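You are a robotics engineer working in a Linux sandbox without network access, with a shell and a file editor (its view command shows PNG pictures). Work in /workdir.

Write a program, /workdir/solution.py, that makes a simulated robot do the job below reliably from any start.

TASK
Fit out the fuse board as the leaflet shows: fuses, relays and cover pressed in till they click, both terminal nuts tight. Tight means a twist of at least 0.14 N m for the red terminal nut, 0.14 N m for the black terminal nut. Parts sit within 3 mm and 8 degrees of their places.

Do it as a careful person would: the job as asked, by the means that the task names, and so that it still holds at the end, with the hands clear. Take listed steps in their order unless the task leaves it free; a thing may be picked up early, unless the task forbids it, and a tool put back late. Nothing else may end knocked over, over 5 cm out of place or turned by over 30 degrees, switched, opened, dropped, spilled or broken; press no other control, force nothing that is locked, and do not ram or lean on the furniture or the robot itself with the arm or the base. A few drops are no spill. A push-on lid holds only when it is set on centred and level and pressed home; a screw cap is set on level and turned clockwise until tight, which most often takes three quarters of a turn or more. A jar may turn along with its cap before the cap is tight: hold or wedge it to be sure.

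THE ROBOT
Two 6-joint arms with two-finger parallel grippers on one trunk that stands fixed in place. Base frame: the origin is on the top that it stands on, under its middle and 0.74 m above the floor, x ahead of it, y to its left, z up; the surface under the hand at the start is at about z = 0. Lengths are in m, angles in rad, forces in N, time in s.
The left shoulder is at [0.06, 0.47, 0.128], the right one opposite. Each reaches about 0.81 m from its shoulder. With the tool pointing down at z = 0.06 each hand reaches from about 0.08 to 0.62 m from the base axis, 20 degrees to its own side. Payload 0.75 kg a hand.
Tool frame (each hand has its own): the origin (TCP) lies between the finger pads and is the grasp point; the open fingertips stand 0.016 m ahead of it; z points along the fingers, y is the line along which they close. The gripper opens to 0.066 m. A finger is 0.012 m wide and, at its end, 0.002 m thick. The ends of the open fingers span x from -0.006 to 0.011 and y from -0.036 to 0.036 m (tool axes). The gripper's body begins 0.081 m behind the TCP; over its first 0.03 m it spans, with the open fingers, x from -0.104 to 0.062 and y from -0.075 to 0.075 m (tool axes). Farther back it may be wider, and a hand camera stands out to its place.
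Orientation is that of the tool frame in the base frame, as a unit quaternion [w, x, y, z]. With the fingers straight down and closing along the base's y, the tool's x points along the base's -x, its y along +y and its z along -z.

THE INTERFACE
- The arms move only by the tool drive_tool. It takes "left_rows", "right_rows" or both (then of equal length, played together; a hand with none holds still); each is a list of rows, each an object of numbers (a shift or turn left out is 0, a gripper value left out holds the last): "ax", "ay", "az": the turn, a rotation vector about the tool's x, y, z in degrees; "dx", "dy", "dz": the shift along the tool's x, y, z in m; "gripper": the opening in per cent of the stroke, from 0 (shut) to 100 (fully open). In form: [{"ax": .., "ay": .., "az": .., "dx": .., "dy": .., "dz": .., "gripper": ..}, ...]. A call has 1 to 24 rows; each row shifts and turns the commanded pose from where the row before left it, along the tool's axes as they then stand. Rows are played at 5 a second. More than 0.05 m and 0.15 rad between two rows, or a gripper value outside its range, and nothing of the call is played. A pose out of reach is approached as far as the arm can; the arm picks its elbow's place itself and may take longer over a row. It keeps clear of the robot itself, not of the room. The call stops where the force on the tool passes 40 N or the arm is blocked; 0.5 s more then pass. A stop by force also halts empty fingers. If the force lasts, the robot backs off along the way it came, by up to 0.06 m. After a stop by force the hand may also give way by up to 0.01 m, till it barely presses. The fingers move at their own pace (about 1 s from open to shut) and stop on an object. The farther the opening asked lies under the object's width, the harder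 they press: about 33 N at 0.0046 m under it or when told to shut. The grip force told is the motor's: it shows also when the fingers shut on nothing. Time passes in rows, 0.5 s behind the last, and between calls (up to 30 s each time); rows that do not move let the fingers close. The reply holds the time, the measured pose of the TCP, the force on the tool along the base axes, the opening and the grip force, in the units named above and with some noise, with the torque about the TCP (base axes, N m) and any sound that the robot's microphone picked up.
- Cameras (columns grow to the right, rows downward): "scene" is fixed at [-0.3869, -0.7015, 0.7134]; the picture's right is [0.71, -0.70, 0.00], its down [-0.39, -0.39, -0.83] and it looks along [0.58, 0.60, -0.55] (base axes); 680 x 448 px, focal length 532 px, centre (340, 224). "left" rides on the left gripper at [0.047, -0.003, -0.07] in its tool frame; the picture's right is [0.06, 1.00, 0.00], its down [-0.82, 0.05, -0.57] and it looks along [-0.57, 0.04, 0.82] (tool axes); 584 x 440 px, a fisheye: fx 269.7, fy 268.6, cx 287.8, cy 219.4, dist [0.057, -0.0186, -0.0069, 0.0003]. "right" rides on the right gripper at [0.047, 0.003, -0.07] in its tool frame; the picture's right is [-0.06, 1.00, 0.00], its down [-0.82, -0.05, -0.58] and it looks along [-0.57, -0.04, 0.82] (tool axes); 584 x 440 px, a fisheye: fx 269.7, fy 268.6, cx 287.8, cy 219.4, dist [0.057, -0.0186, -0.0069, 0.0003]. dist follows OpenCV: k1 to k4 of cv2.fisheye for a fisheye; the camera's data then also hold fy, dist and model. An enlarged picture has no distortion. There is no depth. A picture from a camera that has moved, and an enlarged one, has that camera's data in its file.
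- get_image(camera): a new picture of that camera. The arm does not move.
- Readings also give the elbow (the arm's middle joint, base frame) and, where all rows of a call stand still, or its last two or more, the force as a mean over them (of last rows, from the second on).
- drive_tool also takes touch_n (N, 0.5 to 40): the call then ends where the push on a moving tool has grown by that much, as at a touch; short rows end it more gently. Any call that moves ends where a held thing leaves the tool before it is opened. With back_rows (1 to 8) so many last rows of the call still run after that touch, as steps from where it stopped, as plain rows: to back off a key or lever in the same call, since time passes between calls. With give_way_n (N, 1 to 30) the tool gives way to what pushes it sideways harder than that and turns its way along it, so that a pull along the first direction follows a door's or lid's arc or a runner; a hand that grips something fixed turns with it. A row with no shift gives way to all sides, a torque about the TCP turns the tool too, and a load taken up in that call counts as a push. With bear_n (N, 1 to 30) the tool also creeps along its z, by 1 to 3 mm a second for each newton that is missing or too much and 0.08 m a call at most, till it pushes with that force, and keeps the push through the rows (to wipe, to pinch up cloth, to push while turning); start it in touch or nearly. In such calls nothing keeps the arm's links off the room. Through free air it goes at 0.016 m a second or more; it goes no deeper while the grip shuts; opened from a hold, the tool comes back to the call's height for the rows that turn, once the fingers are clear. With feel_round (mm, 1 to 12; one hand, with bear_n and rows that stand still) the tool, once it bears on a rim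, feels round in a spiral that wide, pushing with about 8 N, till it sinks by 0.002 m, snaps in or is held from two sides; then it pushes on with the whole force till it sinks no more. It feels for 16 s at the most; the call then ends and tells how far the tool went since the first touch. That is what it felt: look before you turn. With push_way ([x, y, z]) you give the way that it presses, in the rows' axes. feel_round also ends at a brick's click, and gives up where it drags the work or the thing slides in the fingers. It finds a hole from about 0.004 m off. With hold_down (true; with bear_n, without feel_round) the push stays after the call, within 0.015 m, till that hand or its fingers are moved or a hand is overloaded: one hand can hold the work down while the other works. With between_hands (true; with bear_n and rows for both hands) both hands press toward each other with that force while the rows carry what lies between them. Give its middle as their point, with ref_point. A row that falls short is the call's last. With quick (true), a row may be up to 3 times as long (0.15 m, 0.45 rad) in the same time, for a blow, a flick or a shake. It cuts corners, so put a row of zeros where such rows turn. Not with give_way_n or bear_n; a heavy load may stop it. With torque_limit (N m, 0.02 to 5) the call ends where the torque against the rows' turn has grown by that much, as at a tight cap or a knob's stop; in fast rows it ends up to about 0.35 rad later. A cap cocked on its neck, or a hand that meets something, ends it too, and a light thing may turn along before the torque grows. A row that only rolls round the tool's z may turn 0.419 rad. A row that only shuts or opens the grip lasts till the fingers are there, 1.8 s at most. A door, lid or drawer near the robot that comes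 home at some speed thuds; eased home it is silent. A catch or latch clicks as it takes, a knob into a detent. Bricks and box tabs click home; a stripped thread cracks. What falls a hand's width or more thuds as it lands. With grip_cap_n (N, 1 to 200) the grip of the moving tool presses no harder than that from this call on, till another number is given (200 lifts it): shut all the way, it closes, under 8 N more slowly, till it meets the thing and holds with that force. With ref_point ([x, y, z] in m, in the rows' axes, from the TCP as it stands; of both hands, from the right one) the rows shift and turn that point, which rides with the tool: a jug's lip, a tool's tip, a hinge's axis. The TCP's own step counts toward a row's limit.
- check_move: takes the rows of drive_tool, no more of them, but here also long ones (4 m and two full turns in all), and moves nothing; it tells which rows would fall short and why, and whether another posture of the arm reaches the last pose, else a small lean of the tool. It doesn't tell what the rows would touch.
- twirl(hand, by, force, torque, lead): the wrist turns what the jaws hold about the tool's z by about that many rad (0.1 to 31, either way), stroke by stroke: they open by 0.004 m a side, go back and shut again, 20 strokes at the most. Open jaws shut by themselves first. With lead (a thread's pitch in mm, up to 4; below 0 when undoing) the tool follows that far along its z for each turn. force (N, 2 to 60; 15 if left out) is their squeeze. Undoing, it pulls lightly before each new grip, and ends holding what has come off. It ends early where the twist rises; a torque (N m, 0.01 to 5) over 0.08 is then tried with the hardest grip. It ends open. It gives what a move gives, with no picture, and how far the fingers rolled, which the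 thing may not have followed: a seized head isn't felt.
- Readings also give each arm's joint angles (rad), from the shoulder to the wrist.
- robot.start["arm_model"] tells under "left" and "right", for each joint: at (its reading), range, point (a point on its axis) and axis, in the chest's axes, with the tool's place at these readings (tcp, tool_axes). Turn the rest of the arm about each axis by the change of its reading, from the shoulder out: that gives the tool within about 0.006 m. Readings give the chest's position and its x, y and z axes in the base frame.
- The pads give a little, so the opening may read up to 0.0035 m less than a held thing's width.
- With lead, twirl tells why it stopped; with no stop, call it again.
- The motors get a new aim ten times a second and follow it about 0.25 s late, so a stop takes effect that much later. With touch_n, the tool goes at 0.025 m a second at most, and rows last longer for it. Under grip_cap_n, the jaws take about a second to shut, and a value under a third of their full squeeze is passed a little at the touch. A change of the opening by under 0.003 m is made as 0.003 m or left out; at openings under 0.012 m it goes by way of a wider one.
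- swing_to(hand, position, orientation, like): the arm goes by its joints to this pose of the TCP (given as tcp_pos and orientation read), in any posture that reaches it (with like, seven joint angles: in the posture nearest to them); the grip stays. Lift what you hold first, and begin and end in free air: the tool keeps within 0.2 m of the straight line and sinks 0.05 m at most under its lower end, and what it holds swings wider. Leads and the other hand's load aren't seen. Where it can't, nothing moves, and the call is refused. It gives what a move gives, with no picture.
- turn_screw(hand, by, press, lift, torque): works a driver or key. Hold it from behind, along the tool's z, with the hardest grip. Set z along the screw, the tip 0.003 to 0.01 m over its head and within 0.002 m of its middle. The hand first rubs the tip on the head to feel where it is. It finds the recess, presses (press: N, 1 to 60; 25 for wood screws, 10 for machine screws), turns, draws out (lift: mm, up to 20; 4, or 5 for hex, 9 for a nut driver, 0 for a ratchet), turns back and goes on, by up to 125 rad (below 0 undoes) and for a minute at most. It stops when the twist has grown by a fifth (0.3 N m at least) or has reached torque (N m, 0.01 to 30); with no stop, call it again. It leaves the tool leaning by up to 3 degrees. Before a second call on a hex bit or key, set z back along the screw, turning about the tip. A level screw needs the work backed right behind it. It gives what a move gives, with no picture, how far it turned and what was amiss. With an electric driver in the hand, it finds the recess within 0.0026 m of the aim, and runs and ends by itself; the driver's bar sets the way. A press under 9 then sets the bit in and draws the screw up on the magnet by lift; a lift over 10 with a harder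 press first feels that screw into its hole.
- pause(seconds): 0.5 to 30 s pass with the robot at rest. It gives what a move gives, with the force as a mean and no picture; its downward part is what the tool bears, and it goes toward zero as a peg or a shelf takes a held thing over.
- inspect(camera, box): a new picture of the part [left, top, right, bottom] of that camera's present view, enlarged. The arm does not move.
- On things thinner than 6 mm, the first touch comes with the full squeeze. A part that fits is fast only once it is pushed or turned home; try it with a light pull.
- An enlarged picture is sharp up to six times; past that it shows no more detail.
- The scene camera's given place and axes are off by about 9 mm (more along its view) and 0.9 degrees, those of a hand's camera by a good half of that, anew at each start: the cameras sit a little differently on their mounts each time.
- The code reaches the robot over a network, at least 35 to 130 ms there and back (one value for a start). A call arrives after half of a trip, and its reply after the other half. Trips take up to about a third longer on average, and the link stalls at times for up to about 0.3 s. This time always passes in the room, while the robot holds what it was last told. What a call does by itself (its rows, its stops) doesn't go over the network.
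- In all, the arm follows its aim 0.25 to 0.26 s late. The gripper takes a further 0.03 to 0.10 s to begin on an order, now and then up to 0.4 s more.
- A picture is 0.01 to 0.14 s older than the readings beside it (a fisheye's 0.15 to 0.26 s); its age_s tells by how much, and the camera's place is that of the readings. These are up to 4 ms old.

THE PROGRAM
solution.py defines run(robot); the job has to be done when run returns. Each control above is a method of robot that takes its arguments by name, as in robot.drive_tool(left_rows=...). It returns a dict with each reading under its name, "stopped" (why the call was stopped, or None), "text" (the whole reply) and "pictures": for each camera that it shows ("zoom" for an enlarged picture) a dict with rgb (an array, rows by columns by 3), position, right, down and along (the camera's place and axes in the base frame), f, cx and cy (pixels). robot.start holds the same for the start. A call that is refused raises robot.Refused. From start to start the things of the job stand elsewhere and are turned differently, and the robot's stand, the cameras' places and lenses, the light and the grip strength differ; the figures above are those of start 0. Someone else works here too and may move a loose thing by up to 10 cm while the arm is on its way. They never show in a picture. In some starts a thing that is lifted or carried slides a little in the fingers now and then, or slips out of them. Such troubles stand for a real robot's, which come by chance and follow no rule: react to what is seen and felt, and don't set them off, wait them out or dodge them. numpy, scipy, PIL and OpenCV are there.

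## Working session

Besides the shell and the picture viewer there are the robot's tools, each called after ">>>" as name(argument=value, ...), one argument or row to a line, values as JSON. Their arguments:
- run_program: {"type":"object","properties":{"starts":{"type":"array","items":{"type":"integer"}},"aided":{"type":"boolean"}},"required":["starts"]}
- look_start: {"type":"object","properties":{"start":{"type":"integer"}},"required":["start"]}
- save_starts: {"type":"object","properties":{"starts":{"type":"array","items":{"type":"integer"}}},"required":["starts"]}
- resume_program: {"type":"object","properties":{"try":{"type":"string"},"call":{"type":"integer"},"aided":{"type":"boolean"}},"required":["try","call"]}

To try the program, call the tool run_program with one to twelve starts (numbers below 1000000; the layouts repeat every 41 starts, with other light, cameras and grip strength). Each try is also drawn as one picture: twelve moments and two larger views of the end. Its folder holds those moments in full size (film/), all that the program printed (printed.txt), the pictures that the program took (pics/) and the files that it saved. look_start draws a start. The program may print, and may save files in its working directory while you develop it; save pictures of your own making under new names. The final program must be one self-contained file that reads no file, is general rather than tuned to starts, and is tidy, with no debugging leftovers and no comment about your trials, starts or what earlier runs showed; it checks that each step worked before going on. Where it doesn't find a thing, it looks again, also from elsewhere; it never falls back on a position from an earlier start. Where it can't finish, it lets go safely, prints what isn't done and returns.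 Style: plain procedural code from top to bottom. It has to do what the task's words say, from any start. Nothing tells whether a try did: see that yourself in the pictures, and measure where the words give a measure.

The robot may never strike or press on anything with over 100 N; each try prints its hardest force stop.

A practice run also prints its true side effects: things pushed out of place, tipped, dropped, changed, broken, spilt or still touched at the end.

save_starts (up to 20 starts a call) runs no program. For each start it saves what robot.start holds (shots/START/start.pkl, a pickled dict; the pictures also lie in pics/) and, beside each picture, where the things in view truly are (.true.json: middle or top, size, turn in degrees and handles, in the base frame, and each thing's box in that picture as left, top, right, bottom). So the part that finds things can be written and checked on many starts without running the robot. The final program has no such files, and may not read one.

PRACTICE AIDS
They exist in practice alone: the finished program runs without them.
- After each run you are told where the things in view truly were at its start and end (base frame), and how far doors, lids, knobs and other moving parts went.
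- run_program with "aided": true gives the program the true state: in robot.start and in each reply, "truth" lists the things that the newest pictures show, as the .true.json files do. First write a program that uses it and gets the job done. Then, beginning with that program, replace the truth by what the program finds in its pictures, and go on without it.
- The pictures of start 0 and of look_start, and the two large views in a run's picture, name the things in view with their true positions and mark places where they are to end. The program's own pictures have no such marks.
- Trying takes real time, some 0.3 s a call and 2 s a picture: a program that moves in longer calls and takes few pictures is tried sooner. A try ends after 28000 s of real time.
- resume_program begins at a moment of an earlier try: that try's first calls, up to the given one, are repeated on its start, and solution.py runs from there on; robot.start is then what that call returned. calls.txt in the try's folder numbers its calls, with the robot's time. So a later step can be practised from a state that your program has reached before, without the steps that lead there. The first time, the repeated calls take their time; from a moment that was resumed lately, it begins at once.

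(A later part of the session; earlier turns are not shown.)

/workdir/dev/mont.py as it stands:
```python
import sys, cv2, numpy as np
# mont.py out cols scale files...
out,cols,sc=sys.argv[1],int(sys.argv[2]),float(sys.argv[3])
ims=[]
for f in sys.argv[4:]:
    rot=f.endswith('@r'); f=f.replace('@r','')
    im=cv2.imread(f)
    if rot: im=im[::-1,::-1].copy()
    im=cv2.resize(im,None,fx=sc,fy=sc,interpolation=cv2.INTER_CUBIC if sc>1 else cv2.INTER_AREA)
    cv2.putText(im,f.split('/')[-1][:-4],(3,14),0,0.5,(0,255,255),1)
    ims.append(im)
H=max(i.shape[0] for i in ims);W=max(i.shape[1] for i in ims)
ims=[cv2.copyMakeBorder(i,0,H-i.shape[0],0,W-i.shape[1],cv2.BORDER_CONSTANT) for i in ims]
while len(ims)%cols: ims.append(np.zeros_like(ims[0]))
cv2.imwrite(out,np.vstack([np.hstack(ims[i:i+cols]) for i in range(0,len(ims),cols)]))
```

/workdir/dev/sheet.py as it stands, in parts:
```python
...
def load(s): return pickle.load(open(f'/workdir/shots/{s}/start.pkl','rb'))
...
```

View /workdir/view/a.png

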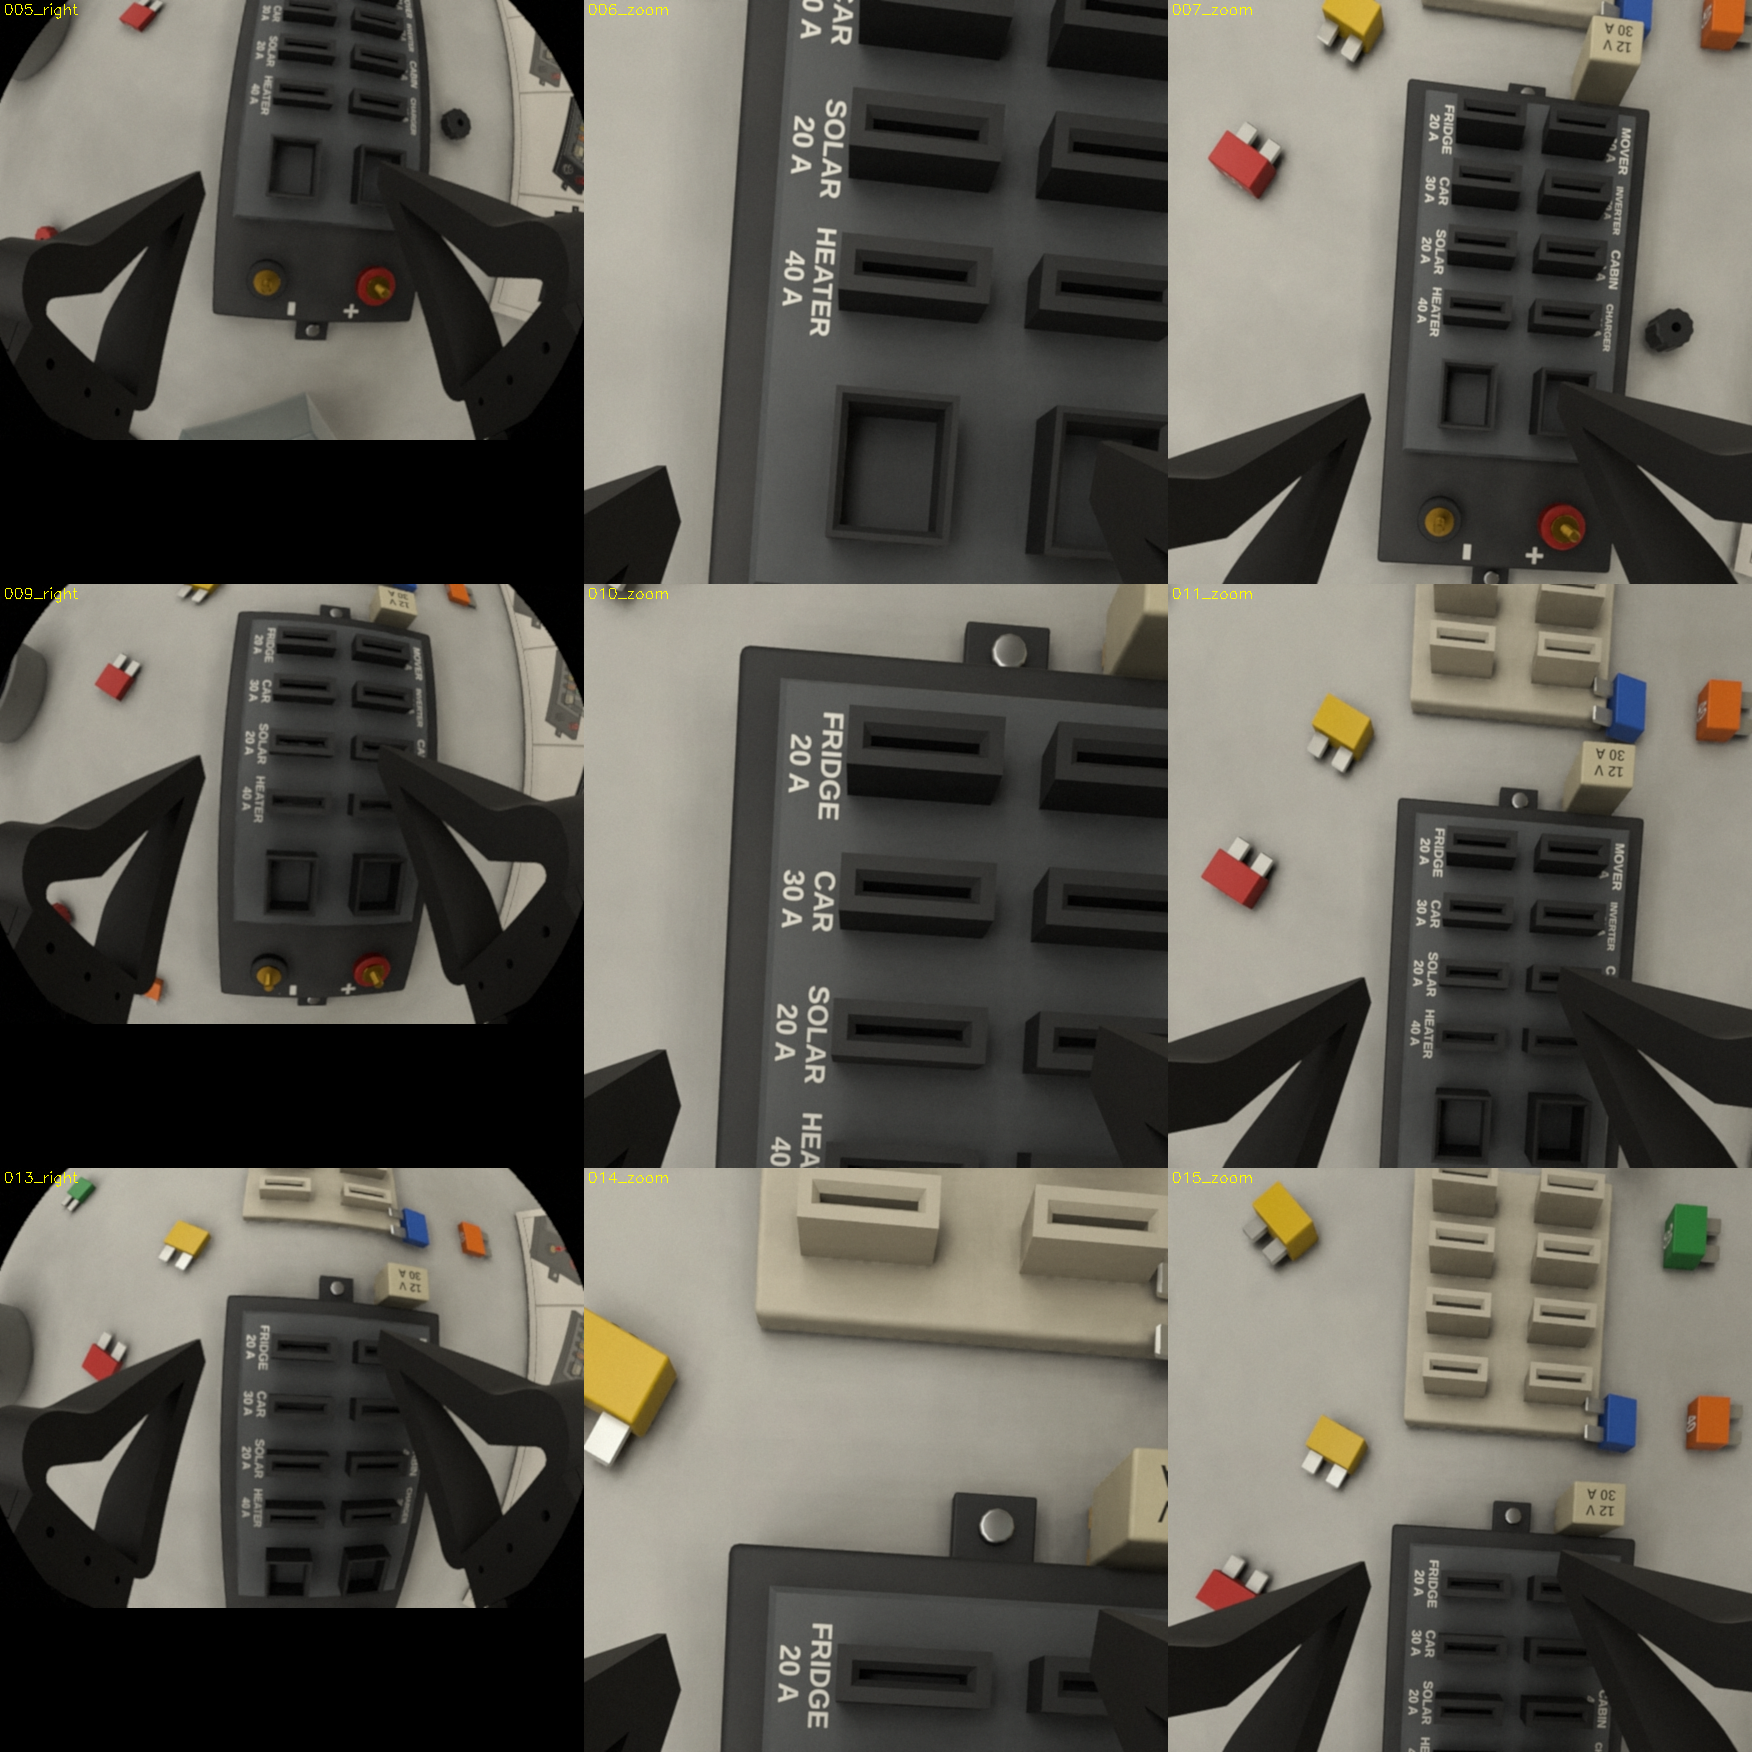

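```bash
cd /workdir; P=runs/005_start0/pics; python3 dev/mont.py view/a.png 3 1 $P/020_zoom.png@r $P/022_zoom.png@r $P/023_zoom.png@r $P/026_zoom.png $P/027_zoom.png $P/029_zoom.png
```

```text
(no output)
```

View /workdir/view/a.png

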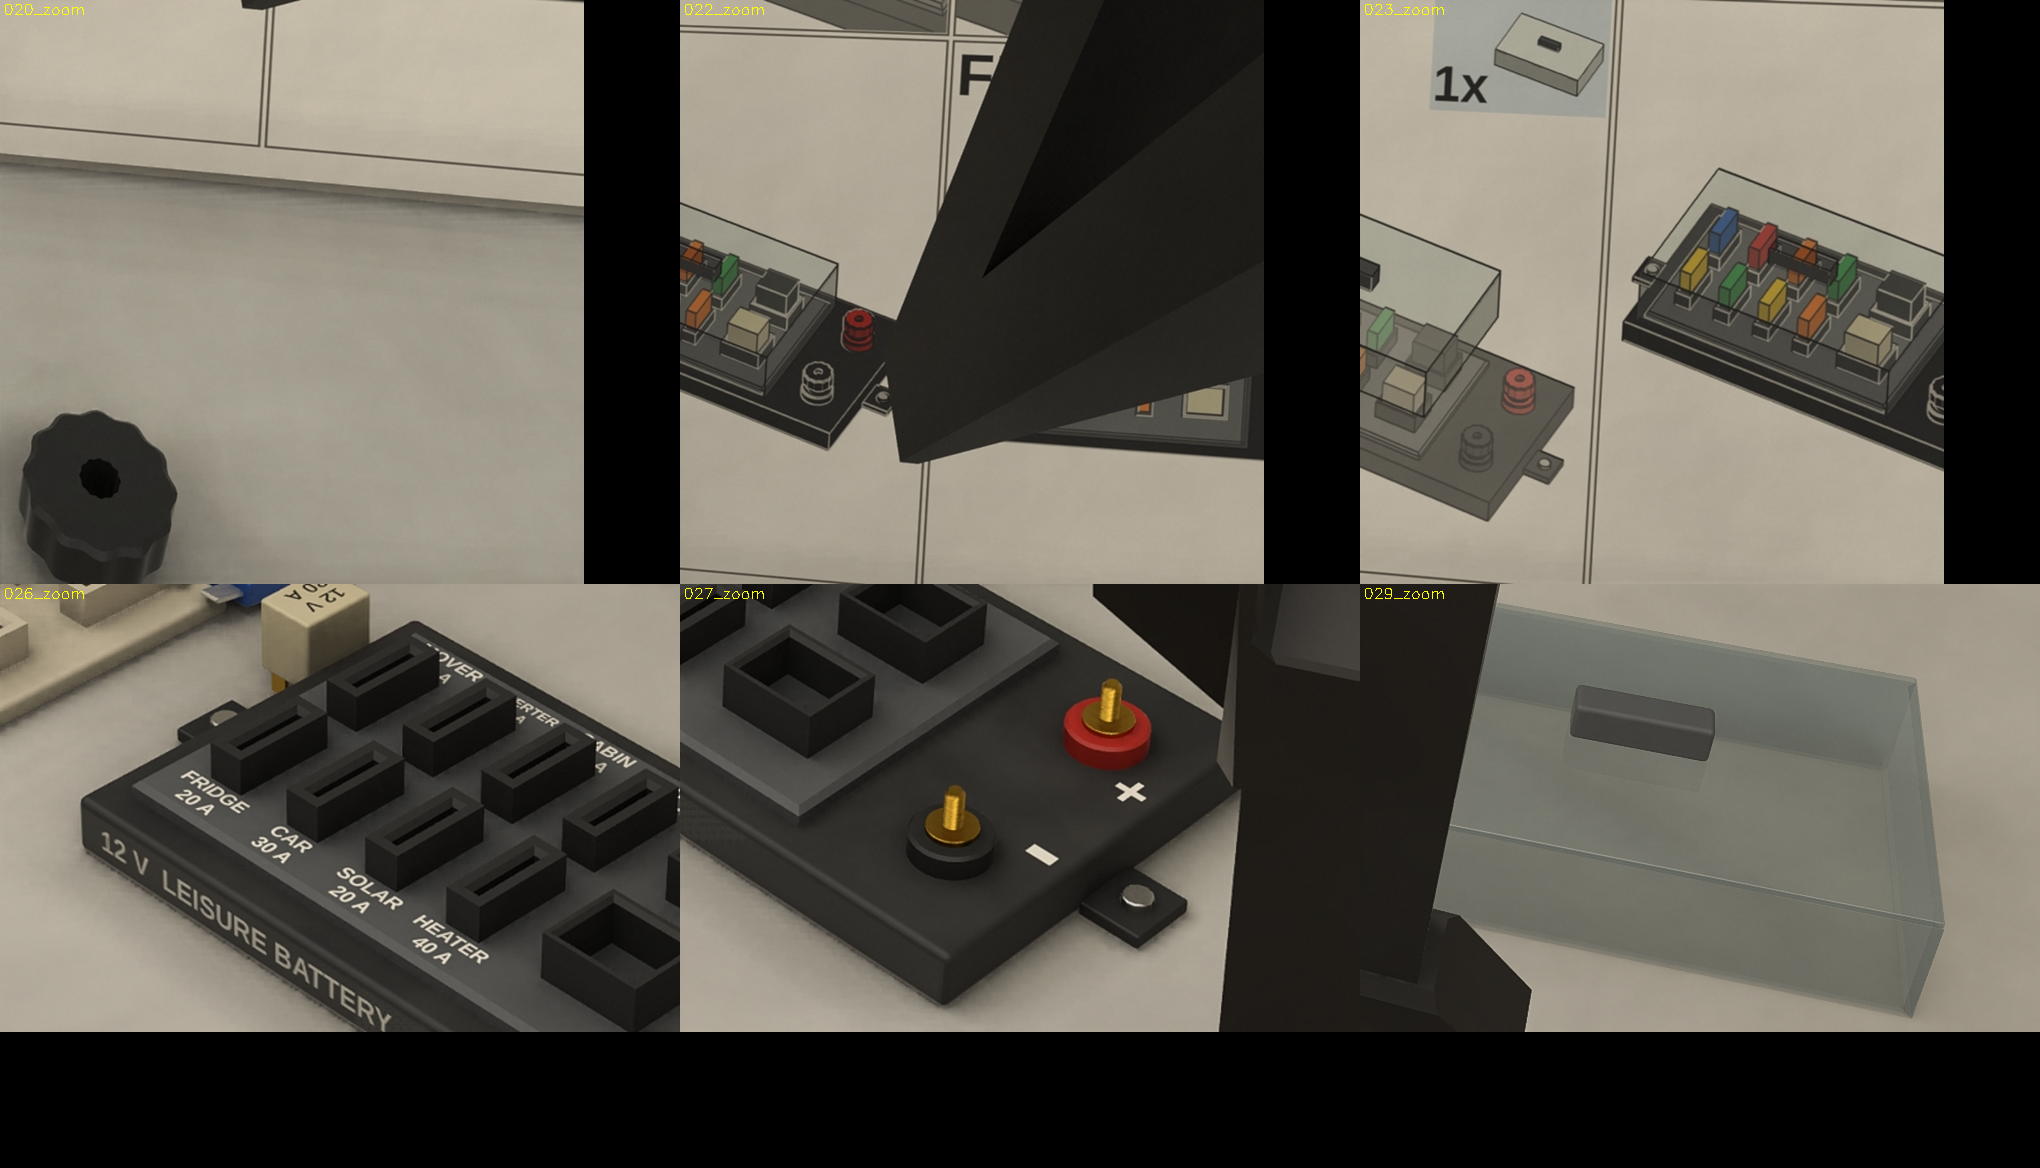

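```bash
cd /workdir; cat > dev/cam.py <<'E'
import numpy as np, cv2, pickle, json
from scipy.spatial.transform import Rotation as Rot
def camR(p): 
    R=np.array([p['right'],p['down'],p['along']],float).T
    u,_,vt=np.linalg.svd(R); return u@vt
def proj_c(p,X):
    X=np.asarray(X,float)
    if p.get('model')=='fisheye':
        r=np.hypot(X[...,0],X[...,1]); th=np.arctan2(r,X[...,2]); k=p['dist']; t2=th*th
        s=th*(1+t2*(k[0]+t2*(k[1]+t2*(k[2]+t2*k[3]))))/np.maximum(r,1e-9)
        return np.stack([p['cx']+p['f']*s*X[...,0],p['cy']+p['fy']*s*X[...,1]],-1)
    return np.stack([p['cx']+p['f']*X[...,0]/X[...,2],p['cy']+p.get('fy',p['f'])*X[...,1]/X[...,2]],-1)
def proj(p,X): return proj_c(p,(np.asarray(X,float)-p['position'])@camR(p))
def ray_c(p,uv):
    uv=np.asarray(uv,float); x=(uv[...,0]-p['cx'])/p['f']; y=(uv[...,1]-p['cy'])/p.get('fy',p['f'])
    if p.get('model')=='fisheye':
        rd=np.hypot(x,y); th=rd.copy(); k=p['dist']
        for _ in range(10):
            t2=th*th; th=rd/(1+t2*(k[0]+t2*(k[1]+t2*(k[2]+t2*k[3]))))
        s=np.sin(th)/np.maximum(rd,1e-9); return np.stack([x*s,y*s,np.cos(th)],-1)
    d=np.stack([x,y,np.ones_like(x)],-1); return d/np.linalg.norm(d,axis=-1,keepdims=True)
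def back(p,uv,z):
    d=ray_c(p,uv)@camR(p).T; return p['position']+d*((z-p['position'][2])/d[...,2])[...,None]
E
python3 - <<'E'
import sys; sys.path.insert(0,'/workdir/dev')
from cam import *
np.set_printoptions(precision=4,suppress=True)
L=pickle.load(open('runs/005_start0/geo0.pkl','rb'))
a=L[-4]['pic']; b=L[-3]['pic']
print(a['f'],a['cx'],a['cy'])
A=lambda x,y:(x,y-584); Bb=lambda x,y:(x-680,y-584)
def height(p,bot,top,z0):
    P=back(p,bot,z0); hs=np.linspace(0,0.05,501); e=[np.linalg.norm(proj(p,P+[0,0,h])-top) for h in hs]; return hs[np.argmin(e)]
hb=height(b,Bb(945,1005),Bb(945,953),0); print('base h',hb,height(a,A(83,852),A(83,799),0))
print('tab h',height(b,Bb(1137,948),Bb(1137,934),0))
print('plate h',height(b,Bb(798,817),Bb(798,802),hb))
print('housing h',height(a,A(243,795),A(243,762),hb+.004),height(a,A(479,942),A(479,907),hb+.004))
print('socket h',height(b,Bb(810,757),Bb(809,718),hb+.004))
FL=back(a,A(81,799),hb); BL=back(a,A(415,620),hb); FR=back(b,Bb(945,953),hb)
u=FR-FL; Ln=np.linalg.norm(u); u/=Ln; v=np.cross([0,0,1],u); W=(BL-FL)@v; print(Ln,W,(BL-FL)@u,u)
O=FL+u*Ln/2+v*W/2; O[2]=0; print(O)
def loc(p,uv,z): d=back(p,uv,z)-O; return np.array([d@u,d@v,z])*1000
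print('plate',loc(a,A(133,787),hb),loc(b,Bb(798,817),hb),loc(b,Bb(1059,644),hb))
zt=hb+.004+.0115
print('fridge',[loc(a,A(*q),zt) for q in [(211,742),(243,762),(327,713)]])
print('heater',[loc(a,A(*q),zt) for q in [(446,886),(479,907),(566,856),(533,836)]])
print('mover',[loc(a,A(*q),zt) for q in [(327,679),(358,698),(439,651)]])
print('socket',[loc(b,Bb(*q),zt+.001) for q in [(723,666),(809,718),(875,677),(789,625),(838,600),(922,646),(986,605)]])
print('screws',loc(b,Bb(1137,895),.007),loc(a,A(226,719),.007))
print('tab',[loc(b,Bb(*q),.004) for q in [(1080,902),(1137,934),(1187,902)]])
print('washers',loc(b,Bb(952,825),hb+.008),loc(b,Bb(1109,717),hb+.008),'tips',height(b,Bb(952,825),Bb(955,789),hb+.008))
print('signs',loc(b,Bb(1042,854),hb),loc(b,Bb(1131,792),hb))
E
```

```text
3970.7 377.3 67.2
base h 0.0195 0.019700000000000002
tab h 0.0053
plate h 0.0057
housing h 0.012 0.012400000000000001
socket h 0.014700000000000001
0.2765646241643565 0.14105127769336404 9.754825926474816e-05 [-0.0022 -1.      0.    ]
[ 0.2985 -0.0861  0.    ]
plate [-132.0431  -55.2617   19.5   ] [ 69.4581 -56.567   19.5   ] [69.5535 63.3534 19.5   ]
fridge [array([-116.439 ,  -37.2281,   35.    ]), array([-102.0886,  -37.4443,   35.    ]), array([-103.2824,   -1.7565,   35.    ])]
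heater [array([-16.681 , -37.7816,  35.    ]), array([ -3.2166, -38.1143,  35.    ]), array([-2.7009, -2.9464, 35.    ]), array([-16.0664,  -2.699 ,  35.    ])]
mover [array([-116.6207,   11.003 ,   35.    ]), array([-102.5325,   10.5805,   35.    ]), array([-103.6197,   46.5746,   35.    ])]
socket [array([ 18.5488, -35.6573,  36.    ]), array([ 53.8364, -35.6721,  36.    ]), array([54.2951, -6.8294, 36.    ]), array([18.4693, -6.2471, 36.    ]), array([20.3171, 14.08  , 36.    ]), array([54.0333, 14.935 , 36.    ]), array([54.0751, 44.9172, 36.    ])]
screws [152.3093  -0.6291   7.    ] [-152.7817    1.3828    7.    ]
tab [array([140.6604, -12.028 ,   4.    ]), array([160.9294, -11.1211,   4.    ]), array([162.4324,  10.2562,   4.    ])]
washers [109.3213 -34.5886  27.5   ] [109.4561  37.3144  27.5   ] tips 0.0134
signs [130.1096 -18.2421  19.5   ] [130.5413  22.3572  19.5   ]
```

```bash
cd /workdir; cat > dev/bcal.py <<'E'
# calibration of the board's dimensions from many views
import sys; sys.path.insert(0,'/workdir/dev')
from cam import *
from scipy.optimize import least_squares
from scipy.ndimage import map_coordinates
np.set_printoptions(precision=2,suppress=True,linewidth=170)
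P0=dict(L=137.5,W=70,H=19.5,pu0=-131,pu1=69,pv0=-56.5,pv1=63.5,ph=24,pc=2,su=-109.5,sp=33.2,sv0=-20,sv1=28.5,hl=17.7,hw=6.9,hh=36,
 il=13,iw=1.3,ih=33,ru=36.3,rv0=-21,rv1=29.5,rl=17.6,rw=14.7,rh=38,tu=109.4,tv0=-34.6,tv1=37.3,tr=12,th=26,wr=7.5,wh=27.5,au=162,av=11,ah=5,
 gu=130.2,gv0=-18.2,gv1=22.3,gl=5,gw=1.6)
RB=1.5
def seg(a,b,step=3,m=0.12):
    a=np.array(a,float);b=np.array(b,float);return a,b
def rect(u0,u1,v0,v1,z):
    c=[(u0,v0,z),(u1,v0,z),(u1,v1,z),(u0,v1,z)]; N=[(0,-1,0),(1,0,0),(0,1,0),(-1,0,0)]
    return [(np.array(c[i],float),np.array(c[(i+1)%4],float),np.array(N[i],float)) for i in range(4)]
def model(p):
    E=[] # a,b,outward normal, kind, n
    def add(es,kind,n):
        for (a,b,N),k in zip(es,n*2): E.append((a,b,N,kind,k))
    def box(u0,u1,v0,v1,z0,z1,kind,n,nz):
        add(rect(u0,u1,v0,v1,z1),kind+'top',n); add(rect(u0,u1,v0,v1,z0),kind+'bot',n)
    box(-p['L'],p['L'],-p['W'],p['W'],0,p['H'],'base',(50,26),0)
    add(rect(p['pu0'],p['pu1'],p['pv0'],p['pv1'],p['ph']-p['pc']),'plate',(40,24))
    B=[]
    for v in (p['sv0'],p['sv1']):
        for i in range(4):
            u=p['su']+i*p['sp']; box(u-p['hw'],u+p['hw'],v-p['hl'],v+p['hl'],p['ph'],p['hh'],'hous',(4,9),0)
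            B.append((u-p['hw'],v-p['hl'],0,u+p['hw'],v+p['hl'],p['hh']))
    for v in (p['rv0'],p['rv1']):
        u=p['ru']; box(u-p['rl'],u+p['rl'],v-p['rw'],v+p['rw'],p['ph'],p['rh'],'hous',(9,8),0)
        B.append((u-p['rl'],v-p['rw'],0,u+p['rl'],v+p['rw'],p['rh']))
    B.append((-p['L'],-p['W'],0,p['L'],p['W'],p['H']))
    for s in (-1,1): box(min(s*p['L'],s*p['au']),max(s*p['L'],s*p['au']),-p['av'],p['av'],0,p['ah'],'tab',(5,5),0)
    add(rect(p['gu']-p['gl'],p['gu']+p['gl'],p['gv0']-p['gw'],p['gv0']+p['gw'],p['H']),'sign',(4,1))
    pts=[];tan=[];nor=[];kinds=[]
    for a,b,N,k,n in E:
        for t in (np.arange(n)+1)/(n+1): pts.append(a+(b-a)*t);tan.append((b-a)/np.linalg.norm(b-a));nor.append(N);kinds.append(k)
    for v,r,z,k in ((p['tv0'],p['wr'],p['wh'],'washer'),(p['tv1'],p['tr'],p['th'],'ring')):
        for a in np.arange(20)*np.pi/10:
            N=np.array([np.cos(a),np.sin(a),0]); pts.append(np.array([p['tu'],v,z])+r*N);tan.append([-N[1],N[0],0]);nor.append(N);kinds.append(k)
    return np.array(pts)/1000,np.array(tan),np.array(nor),np.array(kinds),np.array(B)/1000
def hidden(P,c,B):
    d=c-P; d/=np.linalg.norm(d,axis=1)[:,None]; o=P+d*0.0012
    t0=(B[None,:,:3]-o[:,None])/d[:,None]; t1=(B[None,:,3:]-o[:,None])/d[:,None]
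    lo=np.minimum(t0,t1).max(2); hi=np.maximum(t0,t1).min(2)
    return ((hi>np.maximum(lo,0))).any(1)
def pose(v,x): 
    return v['R']@Rot.from_rotvec(x[:3]).as_matrix(), v['c']+x[3:]
def corr(v,p,rng):
    P,T,N,K,B=model(p); R,c=v['R'],v['c']; pic=v['pic']
    front=((c-P)*N).sum(1)>0
    pol=np.zeros(len(P)) # +1: brighter outward
    ok=np.zeros(len(P),bool)
    def st(m,s): ok[m]=True; pol[m]=s
    st((K=='basetop')&~front,1); st((K=='tabtop')&~front,1); st((K=='houstop')&~front,1); st((K=='housbot')&front,1)
    steep=((c-P)*N).sum(1)/np.linalg.norm(c-P,axis=1)
    st((K=='houstop')&(steep>0.25),-1)
    st((K=='plate')&~front,-1); st(K=='sign',-1); st((K=='washer'),-1); st((K=='ring')&~front,-1)
    ok&=~hidden(P,c,B)
    uv=proj_c(pic,(P-c)@R); t=proj_c(pic,(P+T*1e-4-c)@R)-uv; t/=np.linalg.norm(t,axis=1)[:,None]; n=np.stack([t[:,1],-t[:,0]],1)
    dirn=np.where((K=='houstop')[:,None]&front[:,None],N-[0,0,1.],N)
    n*=np.sign(((proj_c(pic,(P+dirn*1e-4-c)@R)-uv)*n).sum(1))[:,None]
    h,w=v['g'].shape; ok&=(uv[:,0]>6)&(uv[:,0]<w-6)&(uv[:,1]>6)&(uv[:,1]<h-6)&(((P-c)@R)[:,2]>0.02)
    s=np.arange(-rng,rng+.01,0.5)
    prof=0
    for k in (-2,-1,0,1,2):
        q=uv[:,None]+s[None,:,None]*n[:,None]+k*t[:,None]-0.5*v.get('half',0)
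        prof=prof+map_coordinates(v['g'],[q[...,1],q[...,0]],order=1,mode='nearest')/5
    g=(prof[:,2:]-prof[:,:-2])*pol[:,None]; s=s[1:-1]
    j=np.argmax(g*np.exp(-0.5*(s/rng*1.3)**2),1); j=np.clip(j,1,len(s)-2); i=np.arange(len(P))
    a,b,cc=g[i,j-1],g[i,j],g[i,j+1]; ok&=(b>0.03)&(b>=a)&(b>=cc)
    off=s[j]+0.5*np.clip(0.5*(a-cc)/np.minimum(a-2*b+cc,-1e-9),-1,1)
    return np.where(ok)[0],(uv+n*off[:,None])[ok],n[ok]
def res(v,x,P,C):
    R,c=pose(v,x); i,m,n=C; return ((proj_c(v['pic'],(P[i]-c)@R)-m)*n).sum(1)
def fit(v,p,rngs):
    P=model(p)[0]
    for rng in rngs:
        C=corr(v,p,rng)
        r=least_squares(lambda x:np.r_[res(v,x,P,C),x[:3]/0.03,x[3:]/0.01],np.zeros(6),loss='soft_l1',f_scale=max(0.5,rng/8),x_scale=[1,1,1,.1,.1,.1])
        v['R'],v['c']=pose(v,r.x)
    return C,np.median(np.abs(r.fun))
def draw(v,p,C=None):
    im=np.clip((v['pic']['rgb'][:,:,::-1]/255.)**0.6*255,0,255).astype(np.uint8).copy(); P=model(p)[0]
    if C is not None: P=P[C[0]]
    for u in proj_c(v['pic'],(P-v['c'])@v['R']):
        if abs(u).max()<3000: cv2.circle(im,(int(u[0]*16),int(u[1]*16)),12,(0,255,0),-1,16,4)
    return im
def mk(pic,O,yaw):
    Rb=Rot.from_euler('z',yaw,degrees=True).as_matrix()
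    g=cv2.GaussianBlur(np.log(pic['rgb'].astype(np.float32).mean(2)+12),(0,0),0.7)
    return dict(pic=pic,g=g,R=Rb.T@camR(pic),c=Rb.T@(pic['position']-O))
def coarse(v,p,rng=60):
    P,T,N,K,B=model(p); best=None
    g=cv2.GaussianBlur(v['g'],(0,0),2.0); gx=cv2.Sobel(g,-1,1,0)/8; gy=cv2.Sobel(g,-1,0,1)/8
    c=v['c']; front=((c-P)*N).sum(1)>0
    m=(((K=='basetop')|(K=='tabtop')|(K=='houstop'))&~front)|(((K=='housbot')|(K=='basebot'))&front); m&=~hidden(P,c,B); P,T,N=P[m],T[m],N[m]
    f=v['pic']['f']; h,w=g.shape
    for roll in np.radians(np.arange(-6,6.1,1.5)):
      for a in np.arange(-rng,rng+1,3)/f:
        Rs=v['R']@Rot.from_rotvec([[a,b,roll] for b in np.arange(-rng,rng+1,3)/f]).as_matrix()
        uv=proj_c(v['pic'],(P-c)@Rs); n=proj_c(v['pic'],(P+N*1e-4-c)@Rs)-uv; n/=np.linalg.norm(n,axis=-1)[...,None]
        x=uv[...,0].round().astype(int);y=uv[...,1].round().astype(int); ins=(x>=0)&(x<w)&(y>=0)&(y<h); x=x.clip(0,w-1);y=y.clip(0,h-1)
        sc=(np.clip(gx[y,x]*n[...,0]+gy[y,x]*n[...,1],-.05,.05)*ins).sum(1); j=sc.argmax()
        if best is None or sc[j]>best[0]: best=(sc[j],Rs[j])
    v['R']=best[1]
if __name__=='__main__':
    L=pickle.load(open('/workdir/runs/005_start0/geo0.pkl','rb')); O=np.array([0.2985,-0.0861,0]); yaw=-90.13
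    V=[]; p=dict(P0)
    for k in (0,3,6):
        v=mk(L[k]['pic'],O,yaw); R0,c0=v['R'].copy(),v['c'].copy(); coarse(v,p,40); C,e=fit(v,p,[8,6,4,3,2]); V.append(v)
        print(k,len(C[0]),e,np.degrees(Rot.from_matrix(R0.T@v['R']).as_rotvec()),(v['c']-c0)*1000)
        for j in (1,2):
            z=mk(L[k+j]['pic'],O,yaw); z['R'],z['c']=v['R'].copy(),v['c'].copy(); C,e=fit(z,p,[6,4,3]); V.append(z); print(' ',len(C[0]),e,(z['c']-c0)*1000)
    for k in (-4,-3):
        v=mk(L[k]['pic'],O,yaw); C,e=fit(v,p,[8,5,3]); V.append(v); print(k,len(C[0]),e)
    pickle.dump(V,open('/workdir/dev/V.pkl','wb'))
    ims=[cv2.copyMakeBorder(i,0,584-i.shape[0],0,680-i.shape[1],0) for i in [draw(V[k],p,corr(V[k],p,3)) for k in (0,1,4,5,9,10)]]
    cv2.imwrite('/workdir/view/a.png',np.vstack([np.hstack(ims[:3]),np.hstack(ims[3:])]))
E
time python3 dev/bcal.py
```

```text
0 196 0.25095725116556533 [-3.3   3.12 -6.77] [-15.23 -15.69   3.48]
  77 0.21351043838469447 [-14.75  -9.6    2.72]
  318 0.3171215891727561 [-17.59 -17.52   1.74]
3 170 0.16239203789600667 [-1.5  -2.43 -5.7 ] [-10.94   0.26   2.41]
  69 0.1378039828998892 [-12.1    4.76   2.03]
  155 0.32988202408871137 [-12.52   2.01   2.65]
6 115 0.27949707871047513 [-0.29  0.9  -6.21] [ 0.03 -9.89  0.42]
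  28 0.2013338402695519 [-1.62 -6.77  3.77]
  85 0.46197471826281783 [2.63 3.37 5.35]
-4 257 0.44526266163724937
-3 94 0.47510793325697226
real	0m3.957s
user	0m3.620s
sys	0m0.329s
```

View /workdir/view/a.png

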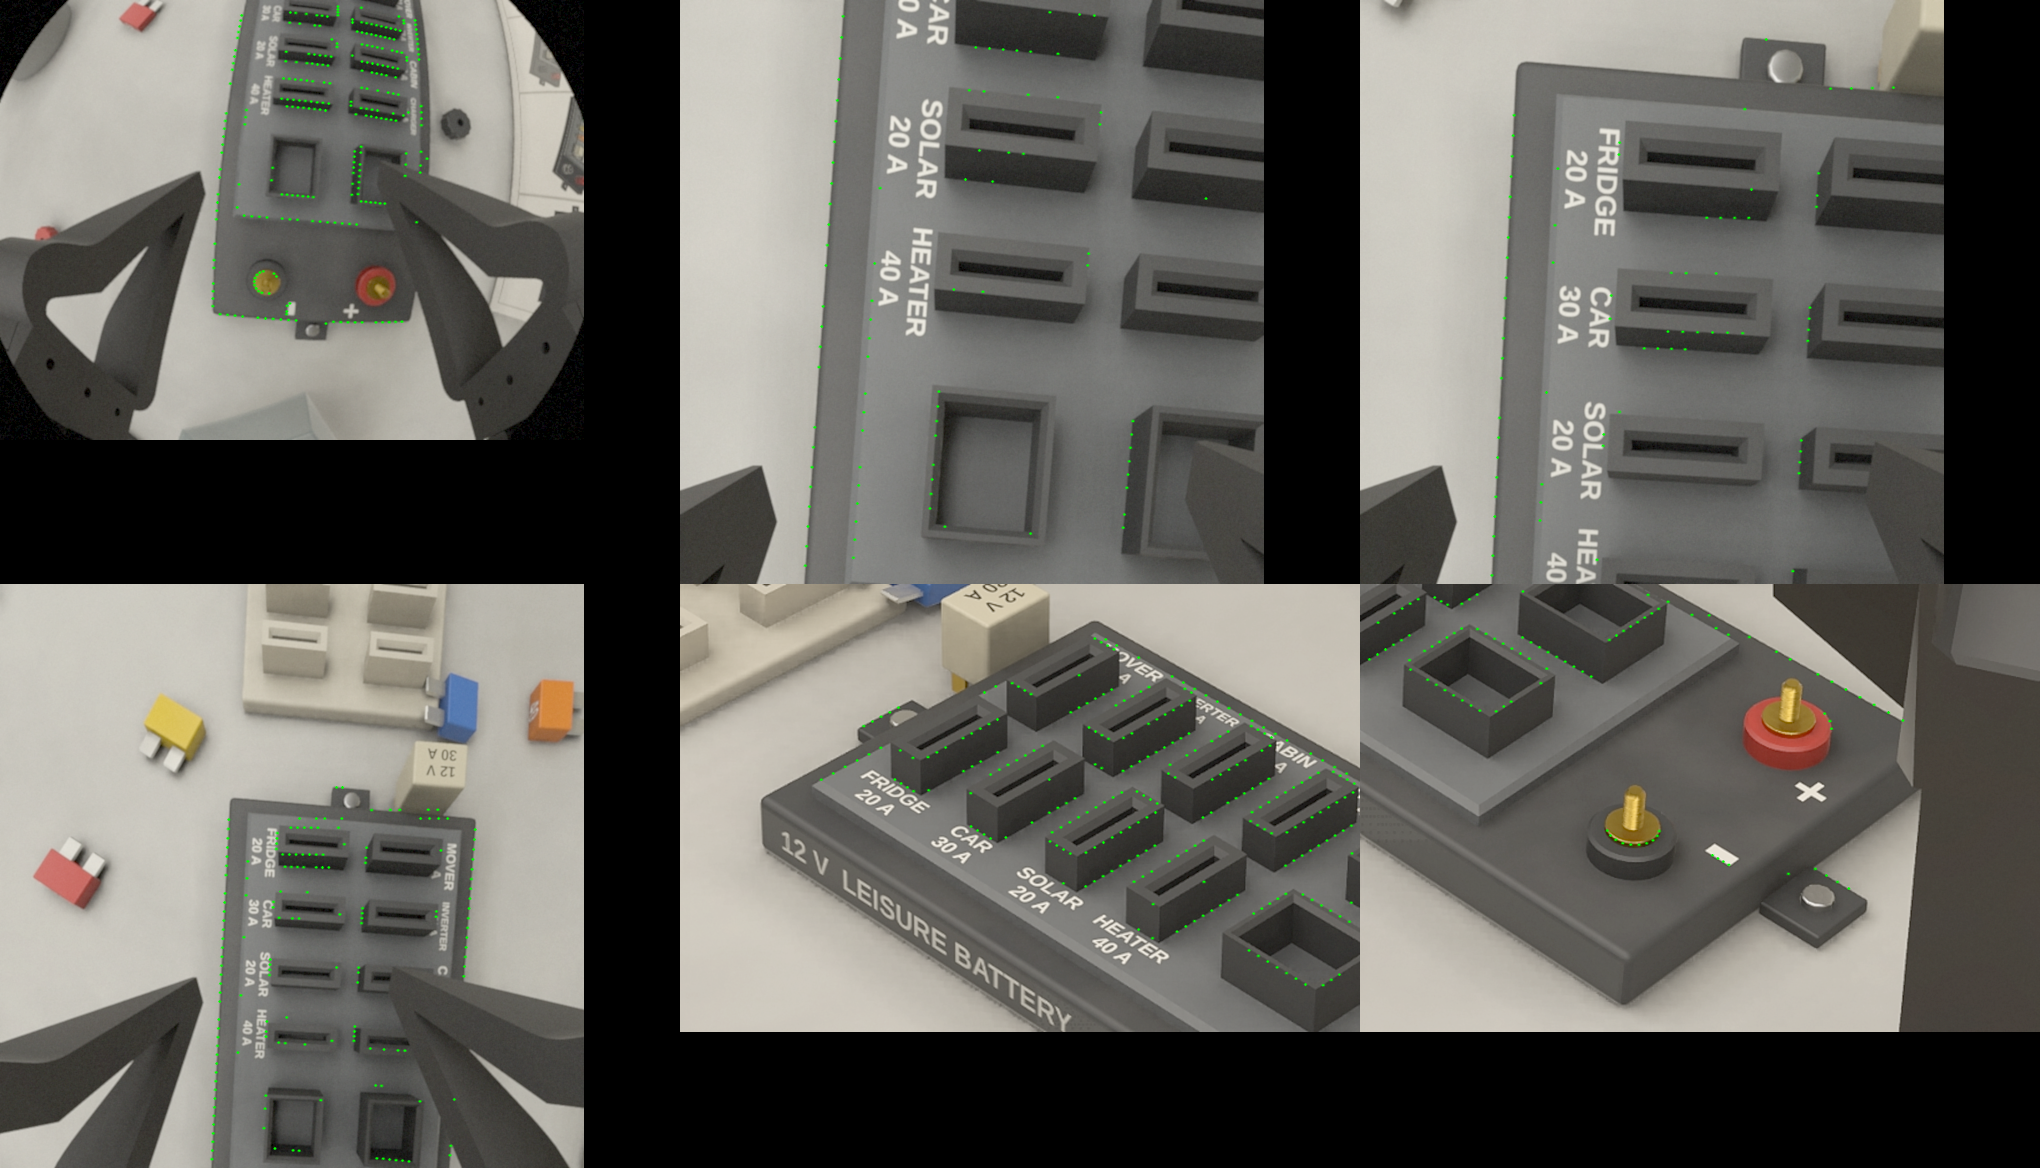

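```bash
cd /workdir; cat > dev/bcal2.py <<'E'
from bcal import *
L=pickle.load(open('/workdir/runs/005_start0/geo0.pkl','rb')); O=np.array([0.2985,-0.0861,0]); yaw=-90.13
def pts(p):
    d={}
    for n,su,sv in (('FL',-1,-1),('BL',-1,1),('FR',1,-1),('BR',1,1)):
        d[n]=(su*p['L'],sv*p['W'],p['H']); d[n+'0']=(su*p['L'],sv*p['W'],0)
        d['p'+n]=(p['pu0'] if su<0 else p['pu1'],p['pv0'] if sv<0 else p['pv1'],p['ph']-p['pc'])
        d['p'+n+'0']=d['p'+n][:2]+(p['H'],)
        for r,v in (('f',p['sv0']),('b',p['sv1'])):
            for i in range(4):
                for z,t in ((p['hh'],''),(p['ph'],'0')): d[f'{r}{i}{n}{t}']=(p['su']+i*p['sp']+su*p['hw'],v+sv*p['hl'],z)
        for r,v in (('f',p['rv0']),('b',p['rv1'])):
            for z,t in ((p['rh'],''),(p['ph'],'0')): d[f'r{r}{n}{t}']=(p['ru']+su*p['rl'],v+sv*p['rw'],z)
        d['t'+n]=(su*p['au'],sv*p['av'],p['ah']); d['t'+n+'0']=(su*p['au'],sv*p['av'],0)
    d['sL']=(-p['scu'],0,p['sch']);d['sR']=(p['scu'],0,p['sch'])
    d['w0']=(p['tu'],p['tv0'],p['wh']);d['w1']=(p['tu'],p['tv1'],p['wh']);d['tip0']=(p['tu'],p['tv0'],p['tip']);d['tip1']=(p['tu'],p['tv1'],p['tip'])
    d['minus']=(p['gu'],p['gv0'],p['H']);d['plus']=(p['gu'],p['gv1'],p['H'])
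    return d
obs={
2:((1168,0),0,dict(FL=(1409,79),BL=(1649,110),FR=(1378,560),BR=(1610,572),pFR0=(1403,450),w0=(1439,522),w1=(1564,528),minus=(1467,552),plus=(1535,555),sR=(1492,578),rfFL=(1445,361),rfBL=(1498,365),rfBR=(1493,431),rfFR=(1441,428),tip1=(1577,534))),
1:((584,0),0,dict(rfFL=(836,386),rfBL=(960,396),rfBR=(949,544),rfFR=(826,537),f3FL=(843,234),f3BL=(993,249),f3BR=(988,295),f3FR=(838,280),f3FR0=(839,309),f3BR0=(981,322),f2FL=(854,89),f2BL=(1005,105),f2BR=(1000,151),f2FR=(849,135),f2BR0=(992,192),b3FL=(1044,254),b3FR=(1040,300),b3FR0=(1025,327),rbFL=(1056,406))),
4:((584,584),1,dict(FL=(741,646),pFL=(781,679),sL=(1010,650),f0FL=(851,705),f0BL=(1005,718),f0BR=(1001,763),f0FR=(847,750),f0BR0=(992,805),f1FL=(843,853),f1BL=(997,866),f1BR=(993,911),f1FR=(839,898),f2FL=(834,998),f2BL=(987,1010),f2BR=(984,1054),f2FR=(831,1042),b0FL=(1058,723),b0FR=(1054,768),b0FR0=(1039,808),b1FL=(1048,869),b1FR=(1045,914),tFL=(966,622),tBL=(1050,628))),
5:((1168,584),1,dict(FL=(1398,798),BL=(1644,820),sL=(1520,800),red=(1234,880),yel=(1343,724),ora=(1721,710))),
7:((584,1168),2,dict(FL=(730,1544),pFL=(770,1586),sL=(997,1525),tFL=(953,1492),tBL=(1037,1498),f0FL=(838,1643),f0BL=(993,1653),f0BR=(991,1699),f0FR=(835,1689))),
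8:((1168,1168),2,dict(FL=(1392,1525),BL=(1635,1541),sL=(1513,1516))),
-4:((0,584),3,dict(FL=(81,799),FL0=(83,852),BL=(415,620),pFL0=(133,787),f0FL=(211,742),f0FR=(243,762),f0BR=(327,713),f0FR0=(243,795),f3FL=(446,886),f3FR=(479,907),f3BR=(566,856),f3BL=(533,836),f3FR0=(479,942),b0FL=(327,679),b0FR=(358,698),b0BR=(439,651))),
-3:((680,584),3,dict(FR=(945,953),FR0=(945,1005),pFR0=(798,817),pBR0=(1059,644),rfFL=(723,666),rfFR=(809,718),rfBR=(875,677),rfBL=(789,625),rfFR0=(810,757),rbFL=(838,600),rbFR=(922,646),rbBR=(986,605),sR=(1137,895),tFR=(1137,934),tFR0=(1137,948),tBR=(1187,902),w0=(952,825),w1=(1109,717),tip0=(955,789),tip1=(1112,683),minus=(1042,854),plus=(1131,792))),
}
p=dict(P0,scu=152,sch=7,tip=41); keys=[k for k in p if k not in('il','iw','ih','tr','th','wr','gl','gw','L')]
V={k:mk(L[k]['pic'],O,yaw) for k in obs}
def f(x):
    q=dict(p); q.update(zip(keys,x[24:])); d=pts(q); r=[]
    for k,(o,g,ob) in obs.items():
        R,c=pose(V[k],x[6*g:6*g+6])
        for n,uv in ob.items():
            if n in d: r+=list(proj_c(V[k]['pic'],(np.array(d[n])/1000-c)@R)-(np.array(uv)-o+0.5))
    return np.r_[r,x[:24]/0.1,(x[24:]-[p[k] for k in keys])/10]
r=least_squares(f,np.r_[np.zeros(24),[p[k] for k in keys]],loss='soft_l1',x_scale='jac')
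print(np.abs(r.fun).mean(),np.abs(r.fun).max()); p.update(zip(keys,r.x[24:])); print({k:round(float(v),1) for k,v in p.items()})
for g in range(4): print(np.degrees(r.x[6*g:6*g+3]),r.x[6*g+3:6*g+6]*1000)
W=[]
for k in (0,1,2,3,4,5,6,7,8,-4,-3):
    g=3 if k<0 else k//3; v=mk(L[k]['pic'],O,yaw); v['R'],v['c']=pose(v,r.x[6*g:6*g+6]); v['grp']=g; W.append(v)
pickle.dump((W,p),open('/workdir/dev/V.pkl','wb'))
ims=[cv2.copyMakeBorder(i,0,584-i.shape[0],0,680-i.shape[1],0) for i in [draw(W[k],p) for k in (3,4,10)]]
cv2.imwrite('/workdir/view/a.png',np.hstack(ims))
E
cd dev; python3 bcal2.py
```

```text
1.1428322228456733 10.985322408079924
{'L': 137.5, 'W': 70.7, 'H': 19.7, 'pu0': -127.1, 'pu1': 69.7, 'pv0': -59.3, 'pv1': 64.0, 'ph': 25.1, 'pc': 1.5, 'su': -105.6, 'sp': 32.9, 'sv0': -23.4, 'sv1': 23.9, 'hl': 17.6, 'hw': 5.3, 'hh': 39.4, 'il': 13.0, 'iw': 1.3, 'ih': 33.0, 'ru': 40.0, 'rv0': -25.6, 'rv1': 25.5, 'rl': 17.3, 'rw': 14.4, 'rh': 40.7, 'tu': 109.5, 'tv0': -35.7, 'tv1': 36.5, 'tr': 12.0, 'th': 26.0, 'wr': 7.5, 'wh': 28.9, 'au': 161.5, 'av': 11.9, 'ah': 4.8, 'gu': 129.7, 'gv0': -18.0, 'gv1': 23.2, 'gl': 5.0, 'gw': 1.6, 'scu': 151.9, 'sch': 7.6, 'tip': 42.1}
[-1.61  3.97 -6.43] [-12.05 -20.56  -2.81]
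[-0.68  3.53 -6.08] [ -7.14 -19.99  -2.31]
[ 0.27  3.77 -6.13] [ -4.75 -20.39  -2.83]
[-0.02  0.61 -0.31] [ -8.02 -10.59   2.11]
```

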